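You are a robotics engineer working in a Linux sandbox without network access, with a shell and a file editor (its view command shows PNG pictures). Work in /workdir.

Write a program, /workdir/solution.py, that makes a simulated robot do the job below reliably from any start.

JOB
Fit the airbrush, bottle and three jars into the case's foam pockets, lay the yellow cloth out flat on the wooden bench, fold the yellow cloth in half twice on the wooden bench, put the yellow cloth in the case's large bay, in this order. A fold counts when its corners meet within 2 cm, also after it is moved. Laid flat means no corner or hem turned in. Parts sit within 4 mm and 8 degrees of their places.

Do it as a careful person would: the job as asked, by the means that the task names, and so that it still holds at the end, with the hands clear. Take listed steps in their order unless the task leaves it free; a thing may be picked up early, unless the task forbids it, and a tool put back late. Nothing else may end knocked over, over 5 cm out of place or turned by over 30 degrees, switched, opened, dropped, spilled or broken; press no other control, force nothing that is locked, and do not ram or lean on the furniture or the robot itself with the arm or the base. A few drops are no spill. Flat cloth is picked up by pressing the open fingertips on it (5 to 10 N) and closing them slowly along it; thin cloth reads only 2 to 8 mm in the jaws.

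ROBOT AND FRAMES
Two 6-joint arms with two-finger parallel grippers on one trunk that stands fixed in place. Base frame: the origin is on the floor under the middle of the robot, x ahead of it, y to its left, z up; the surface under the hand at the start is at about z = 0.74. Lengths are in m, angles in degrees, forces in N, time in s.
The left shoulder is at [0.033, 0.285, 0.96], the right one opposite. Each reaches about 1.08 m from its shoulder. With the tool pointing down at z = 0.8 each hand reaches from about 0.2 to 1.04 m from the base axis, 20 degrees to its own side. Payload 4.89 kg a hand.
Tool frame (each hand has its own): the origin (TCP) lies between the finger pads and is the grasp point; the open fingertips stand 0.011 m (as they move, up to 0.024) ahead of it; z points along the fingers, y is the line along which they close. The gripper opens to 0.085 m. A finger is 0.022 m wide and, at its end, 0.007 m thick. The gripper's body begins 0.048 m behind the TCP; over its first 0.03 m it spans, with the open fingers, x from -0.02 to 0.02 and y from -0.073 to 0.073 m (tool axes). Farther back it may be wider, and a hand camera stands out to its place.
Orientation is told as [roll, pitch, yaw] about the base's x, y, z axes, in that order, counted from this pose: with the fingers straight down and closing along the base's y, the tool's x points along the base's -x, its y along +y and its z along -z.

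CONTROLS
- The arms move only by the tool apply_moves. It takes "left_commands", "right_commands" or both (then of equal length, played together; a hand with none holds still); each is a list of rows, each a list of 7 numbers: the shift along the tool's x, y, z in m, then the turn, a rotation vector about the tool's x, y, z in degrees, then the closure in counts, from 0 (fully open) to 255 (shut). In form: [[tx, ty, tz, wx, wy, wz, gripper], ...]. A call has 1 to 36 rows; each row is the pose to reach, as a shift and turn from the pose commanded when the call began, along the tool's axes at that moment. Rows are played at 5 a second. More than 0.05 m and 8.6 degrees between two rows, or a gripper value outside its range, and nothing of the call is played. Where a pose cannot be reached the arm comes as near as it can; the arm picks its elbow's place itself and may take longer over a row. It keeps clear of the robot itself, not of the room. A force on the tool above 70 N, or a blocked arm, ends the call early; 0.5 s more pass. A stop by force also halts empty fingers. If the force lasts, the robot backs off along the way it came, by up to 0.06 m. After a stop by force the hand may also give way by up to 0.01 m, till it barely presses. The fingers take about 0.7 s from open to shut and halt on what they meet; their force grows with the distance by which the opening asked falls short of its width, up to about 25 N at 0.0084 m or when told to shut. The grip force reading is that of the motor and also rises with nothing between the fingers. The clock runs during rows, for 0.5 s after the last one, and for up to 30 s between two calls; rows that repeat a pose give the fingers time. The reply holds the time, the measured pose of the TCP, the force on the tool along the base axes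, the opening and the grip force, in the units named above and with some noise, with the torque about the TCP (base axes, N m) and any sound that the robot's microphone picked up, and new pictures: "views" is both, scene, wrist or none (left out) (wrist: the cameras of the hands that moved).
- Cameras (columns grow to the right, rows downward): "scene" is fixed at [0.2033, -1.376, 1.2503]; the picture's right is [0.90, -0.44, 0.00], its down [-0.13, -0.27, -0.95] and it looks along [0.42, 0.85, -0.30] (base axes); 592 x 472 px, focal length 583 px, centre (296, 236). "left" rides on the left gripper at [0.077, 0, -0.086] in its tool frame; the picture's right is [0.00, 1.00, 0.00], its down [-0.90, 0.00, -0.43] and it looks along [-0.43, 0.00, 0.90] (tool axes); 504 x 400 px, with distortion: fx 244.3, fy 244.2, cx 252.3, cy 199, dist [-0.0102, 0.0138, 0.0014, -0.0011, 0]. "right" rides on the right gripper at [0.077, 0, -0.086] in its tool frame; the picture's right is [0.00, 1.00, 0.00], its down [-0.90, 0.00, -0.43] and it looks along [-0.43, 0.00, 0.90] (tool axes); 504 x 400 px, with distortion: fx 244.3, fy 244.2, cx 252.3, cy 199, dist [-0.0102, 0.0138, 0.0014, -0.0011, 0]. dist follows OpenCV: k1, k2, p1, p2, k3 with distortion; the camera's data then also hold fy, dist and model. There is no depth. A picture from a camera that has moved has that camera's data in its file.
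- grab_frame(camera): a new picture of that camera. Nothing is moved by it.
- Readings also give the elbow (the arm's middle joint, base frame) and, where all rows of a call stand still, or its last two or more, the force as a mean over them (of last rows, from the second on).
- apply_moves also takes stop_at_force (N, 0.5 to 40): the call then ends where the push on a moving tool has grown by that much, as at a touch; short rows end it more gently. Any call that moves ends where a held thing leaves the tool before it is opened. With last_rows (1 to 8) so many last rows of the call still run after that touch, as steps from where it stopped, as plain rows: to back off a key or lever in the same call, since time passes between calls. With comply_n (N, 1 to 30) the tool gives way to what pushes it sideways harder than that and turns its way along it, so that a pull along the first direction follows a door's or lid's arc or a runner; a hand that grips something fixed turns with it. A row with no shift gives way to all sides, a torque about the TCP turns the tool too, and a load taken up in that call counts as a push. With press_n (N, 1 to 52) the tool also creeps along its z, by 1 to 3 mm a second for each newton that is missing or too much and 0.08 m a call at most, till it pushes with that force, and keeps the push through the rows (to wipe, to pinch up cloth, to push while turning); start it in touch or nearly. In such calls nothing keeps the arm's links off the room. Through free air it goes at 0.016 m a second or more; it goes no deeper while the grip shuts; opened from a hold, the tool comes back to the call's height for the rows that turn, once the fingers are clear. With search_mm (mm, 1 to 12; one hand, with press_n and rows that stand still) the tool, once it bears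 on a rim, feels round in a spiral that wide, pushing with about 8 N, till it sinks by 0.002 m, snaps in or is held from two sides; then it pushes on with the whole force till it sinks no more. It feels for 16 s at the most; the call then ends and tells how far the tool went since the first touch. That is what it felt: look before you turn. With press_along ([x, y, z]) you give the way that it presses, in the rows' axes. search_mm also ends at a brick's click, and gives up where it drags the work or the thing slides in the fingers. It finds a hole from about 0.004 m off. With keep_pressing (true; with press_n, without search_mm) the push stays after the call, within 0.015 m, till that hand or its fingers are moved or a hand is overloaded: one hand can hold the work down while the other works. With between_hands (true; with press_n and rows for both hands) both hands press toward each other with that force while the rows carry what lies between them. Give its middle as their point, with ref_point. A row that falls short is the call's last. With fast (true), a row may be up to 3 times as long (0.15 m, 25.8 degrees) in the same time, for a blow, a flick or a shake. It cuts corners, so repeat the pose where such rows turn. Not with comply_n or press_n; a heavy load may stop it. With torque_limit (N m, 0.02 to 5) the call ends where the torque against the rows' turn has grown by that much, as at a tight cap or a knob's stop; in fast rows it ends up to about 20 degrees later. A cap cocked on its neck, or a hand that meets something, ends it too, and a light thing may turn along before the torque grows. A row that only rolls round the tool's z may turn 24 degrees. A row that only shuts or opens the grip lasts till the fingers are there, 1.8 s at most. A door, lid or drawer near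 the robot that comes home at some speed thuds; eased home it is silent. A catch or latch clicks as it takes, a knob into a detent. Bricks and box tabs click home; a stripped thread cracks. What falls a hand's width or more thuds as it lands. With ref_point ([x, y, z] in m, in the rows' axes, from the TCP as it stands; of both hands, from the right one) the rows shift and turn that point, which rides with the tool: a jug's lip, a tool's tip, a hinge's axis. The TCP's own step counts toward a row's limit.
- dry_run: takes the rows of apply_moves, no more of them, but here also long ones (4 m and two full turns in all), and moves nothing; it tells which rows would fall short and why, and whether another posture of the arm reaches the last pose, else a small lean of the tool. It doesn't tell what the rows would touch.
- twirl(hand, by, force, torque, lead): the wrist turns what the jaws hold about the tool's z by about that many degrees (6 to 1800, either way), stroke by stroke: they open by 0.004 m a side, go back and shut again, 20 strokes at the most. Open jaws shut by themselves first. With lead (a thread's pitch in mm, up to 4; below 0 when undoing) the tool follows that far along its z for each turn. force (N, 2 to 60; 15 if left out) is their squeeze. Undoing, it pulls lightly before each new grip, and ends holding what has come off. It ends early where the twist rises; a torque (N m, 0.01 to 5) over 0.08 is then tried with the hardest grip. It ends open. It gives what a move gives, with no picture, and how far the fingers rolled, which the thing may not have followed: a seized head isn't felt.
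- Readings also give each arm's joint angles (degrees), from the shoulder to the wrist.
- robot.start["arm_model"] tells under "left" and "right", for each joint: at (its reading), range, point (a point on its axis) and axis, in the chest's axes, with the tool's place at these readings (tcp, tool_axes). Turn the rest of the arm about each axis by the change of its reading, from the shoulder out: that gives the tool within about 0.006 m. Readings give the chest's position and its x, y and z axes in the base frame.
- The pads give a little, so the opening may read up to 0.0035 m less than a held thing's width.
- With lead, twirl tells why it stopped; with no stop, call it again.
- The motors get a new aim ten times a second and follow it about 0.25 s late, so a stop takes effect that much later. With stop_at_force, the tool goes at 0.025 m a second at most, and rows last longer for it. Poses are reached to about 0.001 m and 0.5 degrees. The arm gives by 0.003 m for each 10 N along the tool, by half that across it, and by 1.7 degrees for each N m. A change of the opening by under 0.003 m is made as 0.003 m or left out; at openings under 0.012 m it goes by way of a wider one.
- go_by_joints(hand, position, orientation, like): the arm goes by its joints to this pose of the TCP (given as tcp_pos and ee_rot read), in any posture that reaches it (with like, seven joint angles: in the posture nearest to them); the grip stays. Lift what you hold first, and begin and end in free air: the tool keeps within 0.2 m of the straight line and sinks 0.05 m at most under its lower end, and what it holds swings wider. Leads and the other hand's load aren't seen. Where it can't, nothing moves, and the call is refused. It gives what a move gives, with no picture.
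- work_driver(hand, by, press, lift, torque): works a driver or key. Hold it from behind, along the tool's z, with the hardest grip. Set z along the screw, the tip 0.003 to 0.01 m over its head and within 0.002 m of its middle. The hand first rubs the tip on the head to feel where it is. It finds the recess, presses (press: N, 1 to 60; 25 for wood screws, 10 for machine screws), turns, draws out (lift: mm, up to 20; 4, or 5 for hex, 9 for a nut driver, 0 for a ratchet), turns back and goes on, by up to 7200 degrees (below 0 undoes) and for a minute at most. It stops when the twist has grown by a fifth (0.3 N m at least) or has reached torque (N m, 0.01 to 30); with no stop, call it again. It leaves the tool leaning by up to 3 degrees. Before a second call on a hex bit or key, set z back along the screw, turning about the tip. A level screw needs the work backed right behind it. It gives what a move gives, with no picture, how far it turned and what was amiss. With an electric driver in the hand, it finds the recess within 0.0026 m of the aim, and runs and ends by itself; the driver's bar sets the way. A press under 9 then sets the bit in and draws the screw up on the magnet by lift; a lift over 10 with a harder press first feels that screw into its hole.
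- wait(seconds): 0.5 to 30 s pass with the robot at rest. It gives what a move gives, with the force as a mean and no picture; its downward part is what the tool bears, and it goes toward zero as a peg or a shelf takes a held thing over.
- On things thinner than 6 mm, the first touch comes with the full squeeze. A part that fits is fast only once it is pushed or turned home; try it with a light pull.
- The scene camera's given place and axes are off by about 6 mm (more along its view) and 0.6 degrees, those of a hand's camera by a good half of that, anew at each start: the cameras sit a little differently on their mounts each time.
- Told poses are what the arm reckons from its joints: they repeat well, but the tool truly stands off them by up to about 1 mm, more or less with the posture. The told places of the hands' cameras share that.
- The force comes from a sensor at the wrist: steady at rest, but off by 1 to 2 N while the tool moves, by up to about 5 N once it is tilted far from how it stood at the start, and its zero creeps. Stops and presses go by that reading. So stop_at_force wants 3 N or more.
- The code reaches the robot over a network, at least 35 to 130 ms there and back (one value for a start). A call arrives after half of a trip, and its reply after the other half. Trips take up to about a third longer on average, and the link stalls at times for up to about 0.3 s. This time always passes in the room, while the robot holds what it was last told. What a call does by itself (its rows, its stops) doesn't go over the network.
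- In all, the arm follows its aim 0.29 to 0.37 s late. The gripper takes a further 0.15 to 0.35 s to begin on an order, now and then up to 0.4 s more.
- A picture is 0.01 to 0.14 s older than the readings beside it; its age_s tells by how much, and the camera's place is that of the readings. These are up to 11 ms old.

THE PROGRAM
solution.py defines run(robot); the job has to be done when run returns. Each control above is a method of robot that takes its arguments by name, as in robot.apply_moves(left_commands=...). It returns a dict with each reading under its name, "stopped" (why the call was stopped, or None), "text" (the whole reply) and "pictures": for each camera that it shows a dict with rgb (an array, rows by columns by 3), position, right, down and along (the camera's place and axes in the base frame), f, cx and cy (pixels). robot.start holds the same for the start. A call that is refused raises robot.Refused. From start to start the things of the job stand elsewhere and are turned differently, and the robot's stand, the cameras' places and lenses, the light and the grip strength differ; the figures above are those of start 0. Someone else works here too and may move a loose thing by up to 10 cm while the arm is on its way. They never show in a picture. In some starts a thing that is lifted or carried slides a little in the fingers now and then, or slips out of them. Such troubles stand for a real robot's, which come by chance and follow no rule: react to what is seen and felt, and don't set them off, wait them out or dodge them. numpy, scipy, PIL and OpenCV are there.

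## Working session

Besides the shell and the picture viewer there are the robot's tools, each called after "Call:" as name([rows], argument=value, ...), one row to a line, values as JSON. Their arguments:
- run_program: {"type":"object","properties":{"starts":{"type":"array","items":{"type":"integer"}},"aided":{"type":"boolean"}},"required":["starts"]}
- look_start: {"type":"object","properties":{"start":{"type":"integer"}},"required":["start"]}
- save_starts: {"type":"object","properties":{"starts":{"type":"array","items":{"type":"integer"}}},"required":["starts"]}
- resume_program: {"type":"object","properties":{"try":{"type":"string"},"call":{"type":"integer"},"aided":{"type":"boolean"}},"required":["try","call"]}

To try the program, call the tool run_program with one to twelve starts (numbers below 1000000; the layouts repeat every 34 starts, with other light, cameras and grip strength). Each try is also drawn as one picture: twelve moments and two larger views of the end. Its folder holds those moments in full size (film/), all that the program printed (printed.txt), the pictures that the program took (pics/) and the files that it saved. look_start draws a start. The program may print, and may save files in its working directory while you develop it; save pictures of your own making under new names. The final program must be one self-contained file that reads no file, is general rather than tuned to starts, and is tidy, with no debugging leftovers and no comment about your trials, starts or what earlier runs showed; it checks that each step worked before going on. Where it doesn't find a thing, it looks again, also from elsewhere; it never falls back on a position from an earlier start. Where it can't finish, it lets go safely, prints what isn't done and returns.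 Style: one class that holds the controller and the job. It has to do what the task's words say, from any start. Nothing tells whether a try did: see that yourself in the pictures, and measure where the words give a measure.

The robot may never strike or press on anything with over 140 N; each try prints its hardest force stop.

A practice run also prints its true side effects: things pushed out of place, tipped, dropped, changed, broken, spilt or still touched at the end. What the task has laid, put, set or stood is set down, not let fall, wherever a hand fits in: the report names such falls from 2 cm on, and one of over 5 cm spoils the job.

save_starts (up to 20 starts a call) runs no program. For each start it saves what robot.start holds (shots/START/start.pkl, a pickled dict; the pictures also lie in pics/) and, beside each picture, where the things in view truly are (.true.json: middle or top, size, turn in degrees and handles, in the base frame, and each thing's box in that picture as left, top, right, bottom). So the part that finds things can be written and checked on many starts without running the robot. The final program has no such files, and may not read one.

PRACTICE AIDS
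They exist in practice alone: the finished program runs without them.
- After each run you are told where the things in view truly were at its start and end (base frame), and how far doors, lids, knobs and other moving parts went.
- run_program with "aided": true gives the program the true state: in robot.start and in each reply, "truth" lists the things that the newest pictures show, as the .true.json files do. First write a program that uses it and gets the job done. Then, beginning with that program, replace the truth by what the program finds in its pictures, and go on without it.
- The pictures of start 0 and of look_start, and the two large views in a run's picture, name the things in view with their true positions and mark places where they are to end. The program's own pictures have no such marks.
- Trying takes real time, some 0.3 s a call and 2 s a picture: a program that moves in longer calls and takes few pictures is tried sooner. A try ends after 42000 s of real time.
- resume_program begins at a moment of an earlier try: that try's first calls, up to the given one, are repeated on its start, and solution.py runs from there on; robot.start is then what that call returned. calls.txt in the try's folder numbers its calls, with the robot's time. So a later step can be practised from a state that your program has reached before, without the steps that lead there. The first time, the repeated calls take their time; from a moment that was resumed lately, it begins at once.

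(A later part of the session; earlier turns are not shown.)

View /workdir/v/a.png

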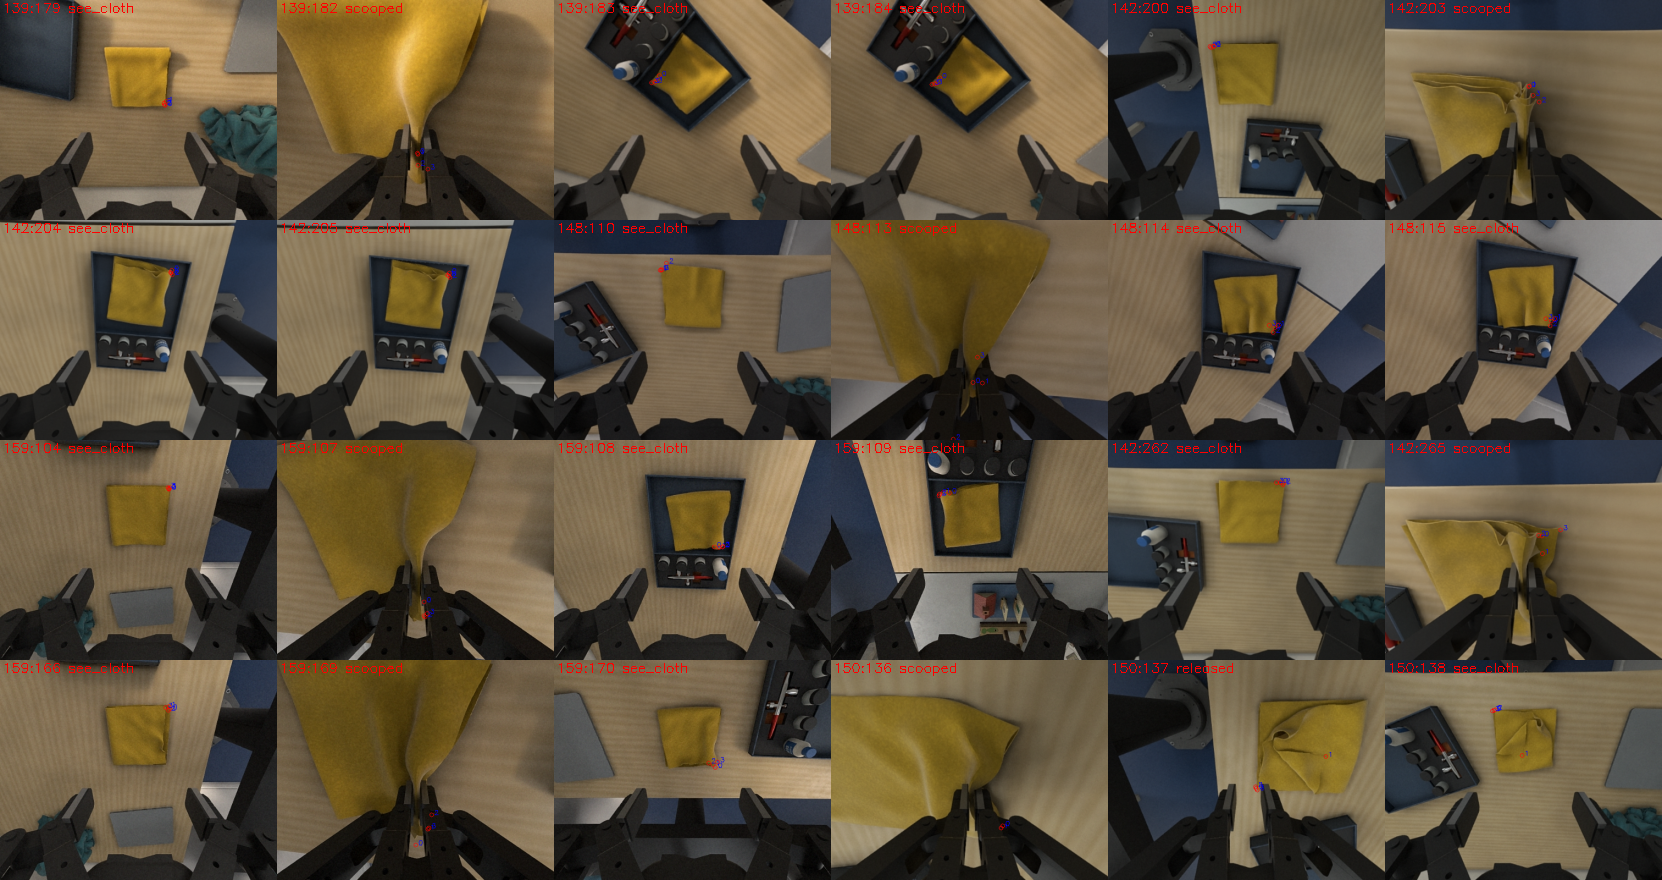

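```bash
cd /workdir && wc -l src/*.py && cat src/80_cloth.py
```

```text
   160 src/00_head.py
    41 src/05_camera.py
   105 src/06_colour.py
    81 src/07_edges.py
   109 src/08_things.py
   234 src/09_parts.py
   159 src/09_shape.py
    35 src/10_class.py
    98 src/20_arm.py
   168 src/30_motion.py
   112 src/40_look.py
   330 src/50_pack.py
    67 src/60_space.py
   146 src/70_air.py
   220 src/75_lay.py
   436 src/80_cloth.py
   168 src/dev.py
  2669 total
    # ------------------------------------------------------------------ laying the cloth out flat

    def bite(self, shape):
        """Takes the cloth by a lobe of it; gives the hand."""
        inner = shape.inner[::37]
        depth = np.linalg.norm(inner[:, None] - shape.rim[::5], axis=2).min(axis=1)
        merit = np.linalg.norm(inner - shape.middle, axis=1) - 3 * np.maximum(0.028 - depth, 0) + np.minimum(self.free(inner, 0.02), 0.06)
        for point in self.bitten[-3:] + [tip.p for tip in tips(shape) if roughness(tip) < 0.012]:
            merit -= 0.08 * (np.linalg.norm(inner - point, axis=1) < 0.05)
        order = np.argsort(-merit)
        for uneven, p in [*itertools.product((0.001, 0.009), inner[order[:40:2]]), *itertools.product((0.009,), inner[order[40::2]])]:
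            for hand in sorted(HANDS, key=lambda hand: abs(norm(p - self.arms[hand].base) - 0.6)):
                for grips in self.grip_choices({hand: (p, np.cross(UP, unit(p - shape.middle)))}, 0.06, uneven):
                    self.bitten.append(p)
                    if not self.pinch(grips, 0.06, 7):
                        raise Trouble("the jaws missed the cloth")
                    return hand
        raise Trouble("the cloth is out of reach")

    def open_edges(self, shape, spines):
        """Stands for scooping at the edges of cloth that lies in layers, each with its way out; those farthest from its folds first."""
        box, found = bounds(shape), []
        for out, side in itertools.product((*box.axes.T[:2], *-box.axes.T[:2]), (1, -1)):
            along, half = nearest_side(box, side * np.cross(UP, out))
            edge = crossings(shape, box.middle + max(half - 0.047, 0) * along, out)[0]
            hands = sorted(HANDS, key=lambda hand: abs(norm(edge - self.arms[hand].base) - 0.6))
            choices = [stands for hand in hands for stands in self.stands({hand: edge - TOP_LAYER.inset * out}, out, TOP_LAYER.opening)]
            found += [(edge @ sum(spines), stands, out) for stands in choices[:1] if all(out @ spine < 0.7 for spine in spines)]
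        return [entry[1:] for entry in sorted(found, key=lambda entry: entry[0])]

    def take_up(self, shape):
        """Takes the cloth in one hand, by its top layer alone where it is known to lie in layers; gives the hand."""
        spines, self.layered, layer = self.layered, [], Record(**vars(TOP_LAYER))
        for attempt in range(5 if spines else 0):
            edges = self.open_edges(shape, spines)[:2]
            if not edges:
                break
            stands, out = edges[attempt % len(edges)]
            (hand,) = stands
            if self.scoop(stands, out, layer):
                return hand
            layer.thick += 0.0004 if self.opening(hand) <= HOLDS_CLOTH else -0.0004
            self.unscoop(stands, out, layer.opening - 0.004)
            shape = self.see_cloth(looks=1)
        return self.bite(shape)

    def open_out(self, shape):
        """Lays the crumpled cloth down as a triangle, keeps one end in hand, and spreads it by that end and a free corner."""
        holder = self.take_up(shape)
        self.through([self.within_arms({holder: lifted(self.pose(holder), 0.24)})])
        grips = {hand: self.pose(hand) for hand in self.find_diagonal(holder)}
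        outline = rim_of([(0.02, 0.235), (0.02, -0.235), (-0.25, -0.05), (-0.25, 0.05)])
        lay = next(filter(self.can_lay, self.lays([(grips, 0), (grips, 180)], outline, 0.22, final=False)), None)
        if lay is None:
            raise Trouble("there is no room to lay the cloth down")
        self.drag(lay)
        if len(grips) == 1:
            self.layered = [toward(lay.out)]
            return self.release(grips, toward(lay.out))
        apex = lay.end - 0.22 * toward(lay.out)
        hand = min(HANDS, key=lambda hand: abs(norm((apex - self.arms[hand].base)[:2]) - 0.6))
        self.holding = OTHER[hand]
        self.release([hand], toward(lay.out))
        held = Record(p=at_height(self.pose(self.holding)[0], 0))
        crease = unit(at_height(lay.end, 0) - held.p)
        for _ in range(3):
            self.cloth_at = (2 * apex + self.pose(hand)[0]) / 3
            shape = self.see_cloth(0.33, looks=1)
            corners = [tip for tip in tips(shape) if 0.21 < norm(tip.p - held.p) < 0.355 and tip.angle > 55]
            twins = len(corners) > 1 and np.ptp([(tip.p - held.p) @ crease for tip in corners]) > 0.045
            corners.sort(key=(lambda tip: (tip.p - held.p) @ crease) if twins else roughness)
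            if not any(self.spread({hand: tip, self.holding: held}, shape, 0.29, twins and tip is corners[0]) for tip in corners):
                break
            if not self.holding:
                return
        raise Trouble("no free corner of the cloth was to be had")

    def best_sides(self, shape, crosswise=False):
        """The sides by which to take the nearly open cloth, the best first: whole hems across from what is amiss."""
        found = sides(shape)
        amiss = lambda side: min([0.06] + [other.fault for other in found if other.inward @ side.inward < -0.7])
        rank = lambda side: side.fault - 0.15 * amiss(side) - 0.002 * side.inward @ self.led + 0.02 * crosswise * abs(side.inward @ self.led)
        return sorted(found, key=rank)

    @staticmethod
    def shared_out(ends):
        """The ways to share two places out between the hands."""
        return [dict(zip(HANDS, pair)) for pair in sorted((ends, ends[::-1]), key=lambda pair: pair[1].p[1] - pair[0].p[1])
                if unit(pair[0].p - pair[1].p)[1] > -0.3]

    def lay_again(self, shape, hems, over=False):
        """Spreads the nearly open cloth anew, by the first of some hems that the hands can take; False where there is none."""
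        return any(self.spread(corners, shape, 0.27, False, over) for side in hems for corners in self.shared_out(side.ends))

    def tug(self, side, pulls=(0.1, 0.08, 0.06), least_gap=-0.02):
        """Slides the cloth along by one hem, so that pleats and what is tucked under roll out; False where there is no room."""
        line, hem = np.cross(UP, side.inward), (side.middle, turn(UP, heading(-side.inward)))
        on_hem = lambda tip: tip.p + 0.007 * side.inward + 0.036 * line * np.sign(line @ (side.middle - tip.p))
        square, goals = oblong(CLOTH_SIDE, CLOTH_SIDE, CLOTH_SIDE), []
        for pull, drift, swing in itertools.product(pulls, (0, 0.012, -0.012, 0.024, -0.024), (0, 4, -4, 8, -8)):
            p, R = placed(hem, (np.array([pull, drift, 0]), turn(UP, swing)))
            gap = self.free(p + square @ R.T).min()
            if gap > least_gap:
                goals.append((min(gap, 0.012) + 0.2 * pull - 0.1 * abs(drift) - 4e-4 * abs(swing), p, R))
        choices = [grips for corners in self.shared_out(side.ends)
                   for grips in self.grip_choices({hand: (on_hem(tip), line) for hand, tip in corners.items()}, 0.04)]
        for (_, *goal), grips in itertools.product(sorted(goals, key=lambda entry: -entry[0]), choices[:2]):
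            shifts = {hand: placed(goal, relative(hem, grip))[0] - grip[0] for hand, grip in grips.items()}
            ends = {hand: (p + shifts[hand], R) for hand, (p, R) in grips.items()}
            tracks = np.linspace([p for p, _ in grips.values()], [p for p, _ in ends.values()], 8)
            if self.free(tracks).min() > 0.014 and self.leeway_through([ends]) > 0.004:
                self.touch_down(grips, 0.04, 5)
                self.rub(shifts, (0.04, 0.04), 5, 8)
                self.cloth_at = at_height(placed(goal, ([-CLOTH_SIDE / 2, 0, 0], np.eye(3)))[0], self.top)
                return True
        return False

    def draw_flat(self, shape):
        """Sets a fingertip on each of two facing hems, where the cloth is shortest, and draws them apart; False where that is of no use."""
        box, found = bounds(shape), []
        for way, offset, share in itertools.product(box.axes.T[:2], (0, 0.133, -0.133), np.linspace(0, 1, 5)):
            line = Record(way=way, aside=offset * np.cross(UP, way))
            ends = crossings(shape, box.middle + line.aside, way)
            lack = CLOTH_SIDE + 0.004 - norm(ends[0] - ends[1])
            use = lack - 0.03 * sum(abs(other.way @ way) > 0.7 and norm(other.aside - line.aside) < 0.07 for other in self.drawn)
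            places, shifts = ends + np.outer([-0.006, 0.006], way), np.outer([share, share - 1], way) * (lack + 0.022)
            line.ends, line.middle = [Record(p=p, shift=shift) for p, shift in zip(places, shifts)], box.middle + shifts.mean(axis=0)
            gap = self.free(line.middle + oblong(CLOTH_SIDE / 2 + 0.01, CLOTH_SIDE + 0.02, CLOTH_SIDE) @ turn(UP, heading(way)).T).min()
            if use > 0.005 and lack < 0.1 and self.free(np.linspace(places, places + shifts, 10)).min() > 0.014:
                found.append((use - 0.08 * abs(offset) + 0.5 * min(gap, 0.01) - 0.004 * abs(share - 0.5), line))
        for _, line in sorted(found, key=lambda entry: -entry[0]):
            for pair in self.shared_out(line.ends):
                for grips in self.grip_choices({hand: (end.p, line.way) for hand, end in pair.items()}, 0.0):
                    glides = {hand: 0.035 * unit(end.p - pair[OTHER[hand]].p) for hand, end in pair.items()}
                    if self.leeway_through([{hand: (p - glides[hand], R) for hand, (p, R) in grips.items()},
                                            {hand: (p + pair[hand].shift, R) for hand, (p, R) in grips.items()}]) > 0.004:
                        self.touch_down(grips, 0.0, 6, glides)
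                        self.rub({hand: end.shift for hand, end in pair.items()}, (0.0, 0.0), 6, 9)
                        self.cloth_at = at_height(line.middle, self.top)
                        self.drawn.append(line)
                        return True
        return False

    def spread(self, corners, shape, depth, lengthwise=False, over=False):
        """Lifts the cloth by two neighbouring corners and lays it out trailing; False where the hands have no room for that.

        A corner that shows only a strip beside another layer is pinched lengthwise: with the jaws closing along the hem.
        With over, the cloth's other face comes up, and the held hem is left folded back."""
        line = unit(corners["left"].p - corners["right"].p)
        inward = np.cross(UP, line) * np.sign(np.cross(UP, line) @ (shape.middle - corners["left"].p))
        places = {}
        for hand in self.idle():
            along, across = sorted((turn(UP, way) @ -corners[hand].out for way in (45, -45)), key=lambda side: side @ inward, reverse=bool(lengthwise))
            places[hand] = corners[hand].p + SIDE_IN * along + (HEM_IN + PINCH / 2) * across, across
        choices = [{**{hand: self.pose(hand) for hand in HANDS}, **grips} for grips in self.grip_choices(places, PINCH)[:2]]
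        holds = [({hand: squared(pose, inward if lengthwise and hand in places else line) for hand, pose in grips.items()},
                  heading(inward if over else -inward)) for grips in choices]
        lay = self.plan_spread(holds, depth)
        if lay is None or lay.gap < -0.025:
            return False
        grips = choices[[hold is lay.grips for hold, _ in holds].index(True)]
        if not self.pinch({hand: grips[hand] for hand in places}, PINCH):
            self.unpinch(list(places))
            return True
        self.holding = None
        start = {hand: way[0] for hand, way in self.drag_way(lay).items()}
        onward = ((start["left"][0] + start["right"][0] - grips["left"][0] - grips["right"][0]) / 2 + 0.14 * inward) / 2
        steps = [self.within_arms({hand: (at_height(p + shift, self.top + z), R) for hand, (p, R) in lay.grips.items()})
                 for shift, z in ((0.08 * inward, 0.17), (onward, depth + 0.05))]
        self.through(steps, speed=0.17)
        self.carry_to(start)
        if len(places) == 1 or norm(corners["left"].p - corners["right"].p) < CLOTH_SIDE - 0.005:
            self.stretch()
        lay.hold = {hand: (unit(p) * (self.span() - 0.0005) / 2, R) for hand, (p, R) in lay.hold.items()}
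        self.drag(lay)
        self.led, self.tugs, self.drawn, self.folded_back = toward(lay.out), 0, [], over
        if over:
            self.land(HANDS, 0.02 * self.led)
            self.release(HANDS, self.led)
        else:
            self.smooth_out(self.led)
        self.cloth_at = lay.end - 0.08 * self.led
        return True

    # ------------------------------------------------------------------ folding and stowing

    def corner_is_true(self, corner, a, b, layers):
        """Strokes a corner flat and feels its thickness: whether none of its layers is turned in and all reach to its tip."""
        plan = self.plan_feel(corner, a, b)
        if plan is None:
            return True
        glide, stroke = 0.003 + layers * LAYER, (0.04 if layers == 1 else 0.008) * (a + b)
        self.come({plan.hand: (plan.whole[0] - stroke + 0.02 * UP, plan.whole[1])}, 0.0)
        whole = self.feel(plan.hand, plan.whole, stroke, glide)
        ground = self.feel(plan.hand, plan.bare)
        tips = ((self.feel(plan.hand, tip, 0.006 * (a + b), glide) - ground) / LAYER for tip in plan.tips[:layers - 1])
        return (whole - ground) / LAYER < layers + 0.75 and (layers == 1 or any(tip > layers - 0.55 for tip in tips))

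    def corners_are_true(self, shape, spines):
        """Feels those corners of the outline where the cloth's own corners are to lie."""
        box = bounds(shape)
        ways = [(a * box.axes[:, 0], b * box.axes[:, 1]) for a, b in ((1, 1), (1, -1), (-1, -1), (-1, 1))]
        return all(self.corner_is_true(corner_of(shape, a, b), a, b, 2 ** len(spines))
                   for a, b in ways if all((a + b) @ spine < 0 for spine in spines))

    def fold_holds(self, shape):
        """Ways to pinch the flat cloth at both ends of a middle line, each with the heading in which to lay it then."""
        box, holds = bounds(shape), []
        for across in (*box.axes.T[:2], *-box.axes.T[:2]):
            line, half = nearest_side(box, np.cross(UP, across))
            ends = [Record(p=crossings(shape, box.middle + way * (half - FOLD_IN) * line, across).mean(axis=0)) for way in (1, -1)]
            for pair in self.shared_out(ends):
                choices = self.grip_choices({hand: (end.p, across) for hand, end in pair.items()}, PINCH)
                holds += [(grips, heading(across)) for grips in choices[:1]]
        return holds

    def fold_once(self, shape, spines):
        """Lifts the flat cloth by its middle line and lays it down doubled.

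        Like the next two steps, it gives the sides on which the cloth's folds then lie, or None where there is no room."""
        depth = (CLOTH_SIDE - PINCH) / 2
        can_turn = functools.cache(lambda finish, out, *end: self.plan_turn(
            Record(middle=end + (CLOTH_SIDE / 4 - depth) * toward(out), axes=turn(UP, out), size=CLOTH_SIDE * np.array([0.5, 1.04])), toward(out), finish))
        outline = oblong(depth + 0.025, depth + 0.077, CLOTH_SIDE + 0.04)
        lays = self.lays(self.fold_holds(shape), outline, depth, slide=0.06, sag=0.0, height=0.031, course=90, enough=0.005)
        lay = next((lay for finish, some in ((True, lays[:60]), (False, lays)) for lay in some
                    if lay.gap > 0 and can_turn(finish, lay.out, *lay.end) and self.can_lay(lay)), None)
        if lay is None:
            return None
        if not self.pinch(lay.grips, PINCH):
            self.unpinch(HANDS)
            return spines
        self.through([moved(lay.grips, 0.12 * UP), self.within_arms(moved(lay.grips, (depth + 0.03) * UP))], speed=0.12)
        self.drag(lay)
        self.release(HANDS, toward(lay.out))
        self.missed = []
        return [toward(lay.out)]

    def can_scoop(self, edge, out):
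        """Whether there is bare bench for a finger outside an edge."""
        return self.free(edge + 0.016 * out + np.outer([0.011, -0.011], np.cross(UP, out))).min() > 0.002

    def plan_turn(self, box, spine, finish):
        """The roomiest way to turn one end of the doubled cloth over onto the other, such that it can be stowed then; or None.

        The jaws open while they still lean, and draw out level over the far end, so that they don't drag the cloth along."""
        (spine, half_width), found = nearest_side(box, spine), []
        widths = [0.008, 0.016] + [0.024] * 11
        for side, hand in itertools.product((1, -1), HANDS):
            way, half = nearest_side(box, side * np.cross(UP, spine))
            radius = half - TWO_LAYERS.inset - 0.004
            for stands in self.stands({hand: box.middle + (TWO_LAYERS.inset - half) * way}, -way, TWO_LAYERS.opening):
                arc = [self.edge_poses(moved(stands, radius * (1 - np.cos(t)) * way), way, 0.011 + 0.6 * radius * np.sin(t),
                                       np.interp(t, [0, np.pi], [-TWO_LAYERS.lean, TURNING_LEAN])) for t in np.linspace(0, np.pi, 7)]
                off = [self.edge_poses(moved(stands, (2 * radius + 0.075 * t) * way), -way, 0.011, np.interp(t, [0, 0.8], [-TURNING_LEAN, 0]), width)
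                       for t, width in zip(np.clip(np.arange(-4, 9) / 8, 0, 1), widths)]
                tall = [thing for thing in self.boxes.values() if thing.top > self.top + 0.01]
                room = min(self.leeway_through(arc + off[4::4]), *(self.hand_room(hand, step[hand], widths[-1], tall) for step in off[4::2]))
                if room > 0.003 and self.can_scoop(box.middle - half * way, -way):
                    folded = Record(middle=box.middle + half / 2 * way, axes=turn(UP, heading(way)), size=np.array([half, 2 * half_width]))
                    merit = min(room, 0.02) - 0.03 * sum(way @ other > 0.7 for other in self.missed)
                    found.append((merit, Record(stands=stands, way=way, arc=arc[1:], off=off, widths=widths, folded=folded,
                                                curl=box.middle + (half - 0.008) * way + (0.047 - half_width) * spine)))
        return next((plan for _, plan in sorted(found, key=lambda entry: -entry[0]) if self.plan_stow(plan.folded, [spine, -plan.way], finish)), None)

    def fold_again(self, shape, spines):
        """Scoops up one end of the doubled cloth, turns it over onto the other, and pats it flat."""
        plan = self.plan_turn(bounds(shape), spines[0], True) or self.plan_turn(bounds(shape), spines[0], False)
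        if plan is None or len(self.missed) > 1:
            return None
        if not self.scoop(plan.stands, -plan.way, TWO_LAYERS):
            self.unscoop(plan.stands, -plan.way, TWO_LAYERS.opening - 0.004)
            self.missed.append(plan.way)
            return spines
        self.through(plan.arc, speed=0.13)
        self.play(per_hand(plan.off), {hand: [self.counts(width) for width in plan.widths] for hand in plan.stands})
        self.pat(plan.curl, plan.way, 0.025)
        self.cloth_at = at_height(plan.folded.middle, self.top)
        return spines + [-plan.way]

    def plan_draw(self, apex, out, aside, pulls):
        """Grips on the stowed cloth's doubly folded corner, and the longest shift by which they can draw it back; or None."""
        for pull, share, hand, closing in itertools.product(pulls, (0.3, 0.1), HANDS[::-1], (out, aside)):
            shift = -pull * (out + share * aside)
            for ends in self.grip_choices({hand: (apex + 0.008 * (out + aside) + shift, closing)}, 0.0):
                if self.leeway_through([ends, moved(ends, -shift)]) > 0.003:
                    return moved(ends, -shift), shift
        return None

    def plan_stow(self, box, spines, finish):
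        """The way to take the folded cloth by its hems and lay it trailing into the bay that turns it least; or None.

        With finish, there has to be room to draw it flat there and to feel its corners."""
        (way, half), (aside, half_width) = (nearest_side(box, -spine) for spine in spines)
        across, depth = (half_width - 0.047) * aside, 2 * half - FOUR_LAYERS.inset
        bay = self.case[0] + self.case[1] @ BAY_MIDDLE
        line = np.linspace(box.middle, bay, 20)
        high = max(thing.top for thing in self.boxes.values() if outside(thing, line).min() < 0.14) - self.top + depth + 0.04
        up = [(-0.3 * depth, 0.7 * depth), (-0.7 * depth, depth), (-0.7 * depth, high)]
        down = [(-depth - 0.085, high), (-depth - 0.085, depth + 0.035), (-depth - 0.05, depth + 0.005), (-depth, depth - 0.012), (0.006, 0.034)]
        found = []
        for half_turn in (0, 180):
            swing = wrap(heading(self.case[1][:, 0]) + half_turn - heading(way))
            frame = turn(UP, swing)
            end, out, side = bay + frame @ ((BAY_SIZE[0] / 2 - STOW_OPENING - 0.018) * way + across + 0.003 * aside), frame @ way, frame @ aside
            if finish and not (self.plan_draw(end - depth * out - (2 * half_width - 0.047) * side, out, side, [0.035])
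                               and self.plan_feel(end + 0.025 * out + 0.038 * side, out, side)):
                continue
            for hand in HANDS:
                for stands in self.stands({hand: box.middle + (half - FOUR_LAYERS.inset) * way + across}, way, FOUR_LAYERS.opening):
                    ends = {hand: (end, frame @ stands[hand][1])}
                    peel = [self.edge_poses(moved(stands, x * way), way, z, 0) for x, z in up]
                    lay = [{hand: on_edge(end + x * out + z * UP, ends[hand][1], out, 0)} for x, z in down]
                    room = self.leeway_through(peel + lay + [self.edge_poses(ends, out, 0.004, 0, STOW_OPENING)])
                    if room > 0.003 and self.can_scoop(box.middle + half * way + across, way):
                        found.append((abs(swing) - 2000 * min(room, 0.012), Record(stands=stands, way=way, peel=peel, lay=lay, ends=ends, out=out, side=side)))
        return min(found, key=lambda entry: entry[0], default=(0, None))[1]

    def stow(self, shape, spines):
        """Scoops the folded cloth up, lays it into the bay, and draws it back there, so that the hems that were held lie flat."""
        if not self.check_case(self.close_up(self.case[0], self.top + 0.2)):
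            self.cloth_at = None
            raise Trouble("the case isn't where it was")
        plan = self.plan_stow(bounds(shape), spines, True) or self.plan_stow(bounds(shape), spines, False)
        if plan is None or len(self.missed) > 2:
            return None
        if not self.scoop(plan.stands, plan.way, FOUR_LAYERS):
            self.unscoop(plan.stands, plan.way, STOW_OPENING)
            self.missed.append(plan.way)
            return spines
        self.through(plan.peel, speed=0.12)
        self.keep_hold(plan.stands)
        self.through(plan.lay[:2], speed=0.13, turn_speed=30)
        self.cloth_at = self.case[0] + self.case[1] @ BAY_MIDDLE
        self.through(plan.lay[2:], speed=0.1)
        self.unscoop(plan.ends, plan.out, STOW_OPENING)
        apex = corner_of(self.see_cloth(0.3), -plan.out, -plan.side)
        draw = self.plan_draw(apex, plan.out, plan.side, (0.045, 0.04, 0.035, 0.03, 0.022))
        if draw:
            self.touch_down(draw[0], 0.0, 5)
            self.rub(dict.fromkeys(draw[0], draw[1]), (0.0, 0.0), 5, 8)
        return [-plan.out, -plan.side]

    def in_bay(self, shape):
        return bool(np.all(np.abs(((shape.rim - self.case[0]) @ self.case[1] - BAY_MIDDLE)[:, :2]) < np.array(BAY_SIZE) / 2 + 0.008))

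    def flatten(self, shape, vain):
        """One step toward the cloth lying flat: draws while they help, then two tugs, else another lay; a new start after many in vain.

        A crease that tucks a hem under at every lay stands up once the cloth is turned over, and can be stroked flat then."""
        share, box = shape.area / CLOTH_SIDE ** 2, bounds(shape)
        gained, self.share = share > self.share + 0.015, share
        hems = lambda fault, crosswise=False: [side for side in self.best_sides(shape, crosswise) if side.fault < fault]
        trailing = lambda fault: [side for side in hems(fault) if side.inward @ self.led > 0.8]
        if self.folded_back and self.lay_again(shape, trailing(0.15)):
            return
        if not neat(shape, 0, 1) and share > 0.8 and max(box.excess, box.lack) < 0.035 and (gained or len(self.drawn) < 2) and self.draw_flat(shape):
            return
        self.tugs += 1
        if self.tugs == 1 and share > 0.7 and any(map(self.tug, trailing(0.04)[:1])):
            return
        if self.tugs <= 2 and share > 0.9 and any(map(self.tug, hems(0.04)[:1])):
            return
        self.lays_made += 1
        if self.lays_made % 2 == 0 and share > 0.85 and self.lay_again(shape, hems(0.02), over=True):
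            return
        if share < 0.58 or self.lays_made > 5 or not self.lay_again(shape, hems(0.1 if share > 0.66 else 0.03, vain > 8)):
            self.lays_made = 0
            self.open_out(shape)

    def slide_clear(self, shape):
        """Slides the flat cloth off the bench's edge or a thing that it lies on; False where it lies clear, or can't be slid."""
        gap = self.free(shape.rim).min()
        if gap > -0.005 or self.tugs > 3:
            return False
        self.tugs += 1
        return any(self.tug(side, (0.025, 0.04, 0.06), least) for least in (0.0, gap + 0.007) for side in self.best_sides(shape))

    def put_cloth_away(self):
        """Takes the cloth on, step by step, from whatever state it is seen in; the longer that takes, the more is let pass."""
        spines, vain, strict_till = [], 0, self.reading["clock"] + STRICT_TIME
        for _ in range(CLOTH_STEPS):
            late = max(self.reading["clock"] - strict_till, 0) / SPARE_TIME
            if late > 1 and not spines:
                break
            try:
                if self.cloth_at is None:
                    self.survey()
                    if self.cloth_at is None:
                        break
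                see = functools.partial(self.see_cloth, 0.3 if len(spines) == 2 else 0.41)
                shape, after = see(), None
                slack = 1 + 0.02 * max(vain - 14, 0) + 2 * late
                if neat(shape, len(spines), slack):
                    if not spines and self.slide_clear(shape):
                        continue
                    if spines or self.free(shape.rim).min() > -0.014 * slack ** 2:
                        true = self.corners_are_true(shape, spines) or self.corners_are_true(see(), spines) or late > 0
                        shape = see()
                        if len(spines) == 2 and self.in_bay(shape) and true:
                            return
                        if true:
                            after = (self.fold_once, self.fold_again, self.stow)[len(spines)](shape, spines)
                self.layered = spines or self.layered
                spines, vain = after or [], 0 if after else vain + 1
                if after is None:
                    self.flatten(shape, vain)
            except Trouble as trouble:
                print("trying again:", trouble)
                self.put_down()
        raise Trouble("the cloth isn't folded in the bay")

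    def do_cloth(self):
        self.make_room()
        try:
            self.put_cloth_away()
        finally:
            self.put_case_back()

    def check_all(self):
        """Looks whether the parts are still in their pockets, and fits in again what isn't."""
        if not self.check_pockets(range(len(PLACES))):
            self.pack()

    def run(self):
        steps = [("finding the way round", self.calibrate), ("fitting the parts into their pockets", self.pack),
                 ("laying out, folding and stowing the cloth", self.do_cloth), ("the last check of the pockets", self.check_all)]
        try:
            while steps:
                steps[0][1]()
                steps.pop(0)
        except (Trouble, self.robot.Refused) as trouble:
            print(f"stopped, since {trouble}; not done:", ", ".join(name for name, _ in steps))
        self.put_down()
        self.travel(self.others_parked({}), brisk=True)
```

```bash
cd /workdir && cat src/00_head.py && cat src/10_class.py
```

```text
"""Packs an airbrush kit into its case, then spreads, folds and stows the yellow cloth."""
import functools
import itertools
from types import SimpleNamespace as Record

import cv2
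import numpy as np
from scipy import ndimage, optimize
from scipy.spatial.transform import Rotation

HANDS = ("left", "right")
OTHER = {"left": "right", "right": "left"}
UP = np.array([0.0, 0.0, 1.0])
TOOL_DOWN = np.diag([-1.0, 1.0, -1.0])
FULL_OPENING = 0.0853
CAMERA_PLACE = np.array([0.077, 0.0, -0.086])
HAND_BALLS = np.array([[0.08, 0, -0.095, 0.032], [0.05, 0, -0.125, 0.03], [0, 0.045, -0.06, 0.028],
                       [0, -0.045, -0.06, 0.028], [0, 0.035, -0.01, 0.022], [0, -0.035, -0.01, 0.022],
                       [0, 0, 0.005, 0.02]])
FINGER_REACH = 0.0238
CLEAR_HEIGHT = 0.15
# Straight pieces of the open gripper's outline as its own camera sees it: one half, tool axes, mm.
GRIPPER_EDGES = np.array([[9.1, -43.1, 9.0, 9.2, -47.8, 9.1], [-10.9, -42.4, -25.7, -10.9, -42.5, 8.4],
                          [-9.1, -42.9, 11.0, 5.4, -42.8, 11.0], [-11.0, -45.4, -27.0, -11.0, -42.3, -27.0],
                          [17.2, -21.7, -58.7, 17.1, -29.1, -50.1], [11.0, -7.2, -49.7, 10.9, -13.6, -49.6],
                          [10.9, -0.6, -51.6, 10.6, -6.0, -50.0], [7.7, -55.1, -9.7, 7.7, -55.1, -24.6],
                          [8.4, -58.4, -32.6, 7.9, -65.3, -34.6]]).reshape(-1, 2, 3) / 1000

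BENCH_SIZE = (0.79, 1.19)
BOARD_SIZE = (0.2, 0.24, 0.008)
MAP_STEP, SHAPE_STEP = 0.004, 0.0015
SURVEY_STOPS, SURVEY_HEIGHT = [(0.4, 0.36, -0.16), (0.56, 0.3, -0.24), (0.72, 0.36, -0.16)], 0.33

# The case in its own axes: the origin under its middle, the large bay toward +y.
CASE_SIZE = (0.2386, 0.3426, 0.0315)
BAY_MIDDLE, BAY_SIZE = np.array([0.0, 0.066, 0.004]), (0.232, 0.204)
FOAM_TOP, POCKET_FLOOR = 0.0245, 0.0135
ROUND_POCKETS = [(0.0838, -0.0677, 0.0199), (0.0239, -0.0657, 0.0164), (-0.0319, -0.0657, 0.0164), (-0.0877, -0.0657, 0.0164)]
AIRBRUSH_POCKET = np.array([
    (-81.7, -138), (-81.7, -121.2), (-52.7, -121.2), (-52.7, -95.8), (-33.1, -95.8), (-33.1, -121.2), (-18.6, -121.2),
    (-18.6, -111.4), (-7, -111.4), (-7, -121.2), (3.1, -121.2), (3.1, -103.7), (30.8, -103.7), (30.8, -121.2),
    (71.8, -121.2), (71.8, -138), (30.8, -138), (30.8, -155.5), (3.1, -155.5), (3.1, -138), (-3, -138), (-3, -163.5),
    (-22.9, -163.5), (-22.9, -138)]) / 1000

CASE_SHARE = 0.32
PACK_STEPS = 26

CLOTH_SIDE = 0.33
HANG_HEIGHT = 0.52
HOLDS_CLOTH = 0.0007
LAYER = 0.00108
# Patience with the cloth: steps, seconds in which nothing doubtful is let pass, and seconds after those.
CLOTH_STEPS, STRICT_TIME, SPARE_TIME = 160, 3800, 800
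PINCH = 0.05
HEM_IN, SIDE_IN, FOLD_IN = 0.014, 0.016, 0.022
# Scooping up the edge of folded cloth: how far in the inner finger pins it, the jaws' opening, how high that finger stands
# over the outer one, the greatest lean, the push, and the openings at which the jaws hold the layers wanted.
TOP_LAYER = Record(inset=0.041, opening=0.049, thick=0.0003, lean=8, force=10, held=(HOLDS_CLOTH, 0.0033))
TWO_LAYERS = Record(inset=0.041, opening=0.049, thick=0.002, lean=8, force=10, held=(0.0039, 0.016))
FOUR_LAYERS = Record(inset=0.064, opening=0.074, thick=0.0033, lean=7, force=11, held=(0.0057, 0.016))
TURNING_LEAN, PAT_OPENING, STOW_OPENING = 40, 0.066, 0.058
# How far a fingertip reaches over a corner, from its two sides, in feeling for the layers there.
WHOLE_CORNER, CORNER_TIPS = (0.024, 0.024), [(0.015, 0.015), (0.02, 0.01), (0.01, 0.02)]
MOST_SHIFT, ROOM_WANTED = 0.038, 0.035


class Trouble(Exception):
    """A step that can't be done."""


def unit(v):
    v = np.asarray(v, float)
    return v / max(np.linalg.norm(v), 1e-12)


def norm(v):
    return float(np.linalg.norm(v))


def wrap(degrees):
    return (degrees + 180.0) % 360.0 - 180.0


def turn(axis, degrees):
    return Rotation.from_rotvec(unit(axis) * degrees, degrees=True).as_matrix()


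def tool(roll=0.0, pitch=0.0, yaw=0.0):
    """Tool axes (as columns) for an orientation as the robot tells it."""
    return Rotation.from_euler("xyz", [roll, pitch, yaw], degrees=True).as_matrix() @ TOOL_DOWN


def heading(v):
    return float(np.degrees(np.arctan2(v[1], v[0])))


def upright(R):
    return tool(yaw=heading(-R[:, 0]))


def toward(degrees):
    return np.array([np.cos(np.radians(degrees)), np.sin(np.radians(degrees)), 0.0])


def at_height(p, z):
    return np.array([p[0], p[1], z], float)


def finger_reach(opening):
    """How far the fingertips stand ahead of the TCP."""
    return float(np.interp(opening, [0, 0.02, 0.04, 0.055, 0.07, FULL_OPENING], [FINGER_REACH, 0.0237, 0.0225, 0.0202, 0.0165, 0.011]))


def angle_about(axis, a, b):
    """Angle from a to b round the axis."""
    a, b = a - axis * (a @ axis), b - axis * (b @ axis)
    return float(np.degrees(np.arctan2(axis @ np.cross(a, b), a @ b)))


def gap_between(balls, others):
    return float(np.min(np.linalg.norm(balls[:, None, :3] - others[None, :, :3], axis=2) - balls[:, 3:] - others[:, 3]))


def box_at(middle, yaw, size, top, rounding=0.0):
    return Record(middle=at_height(middle, 0), yaw=yaw, half=np.array(size[:2]) / 2 - rounding, top=top, rounding=rounding)


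def outside(box, points):
    """Level distance of points from an upright box, below zero inside it."""
    local = np.abs((np.asarray(points)[..., :2] - box.middle[:2]) @ turn(UP, box.yaw)[:2, :2]) - box.half
    return np.linalg.norm(np.maximum(local, 0), axis=-1) + np.minimum(local.max(axis=-1), 0) - box.rounding


def placed(frame, pose):
    """A pose that is given in a frame's axes, in the axes that the frame is given in."""
    return frame[0] + frame[1] @ pose[0], frame[1] @ pose[1]


def relative(frame, pose):
    return frame[1].T @ (pose[0] - frame[0]), frame[1].T @ pose[1]


def backed(pose, distance):
    """A tool pose, drawn back along the fingers."""
    return pose[0] - distance * pose[1][:, 2], pose[1]


def lifted(pose, height):
    return pose[0] + height * UP, pose[1]


def per_hand(steps):
    """Each hand's list of poses, from steps that have a pose for every hand."""
    return {hand: [step[hand] for step in steps] for hand in steps[0]}


def degrees_between(a, b):
    return float(np.degrees(np.arccos(np.clip(unit(a) @ unit(b), -1, 1))))


class Job:
    """The robot's controller and the job that it does."""

    def __init__(self, robot):
        self.robot = robot
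        self.reading = dict(robot.start)
        self.closure = {hand: 0 for hand in HANDS}
        self.mount = {camera: np.zeros(6) for camera in HANDS + ("scene",)}
        self.unladen = dict.fromkeys(HANDS, 0.0)
        self.wood = {}
        self.top = 0.74
        self.bench = Record(near=-9.0, far=9.0, right=-9.0, left=9.0)
        self.boxes = {}
        self.heap = None
        self.case = None
        self.parts = []
        self.packed = set()
        self.held_width = 0.0
        self.homes = {}
        self.case_from = None
        self.cloth_at = None
        self.bitten = []
        self.layered = []
        self.holding = None
        self.led = np.zeros(3)
        self.tugs = 2
        self.lays_made = 0
        self.folded_back = False
        self.drawn = []
        self.share = 0.0
        self.missed = []
        self.arms = {}
        for hand in HANDS:
            self.measure_arm(hand)
```

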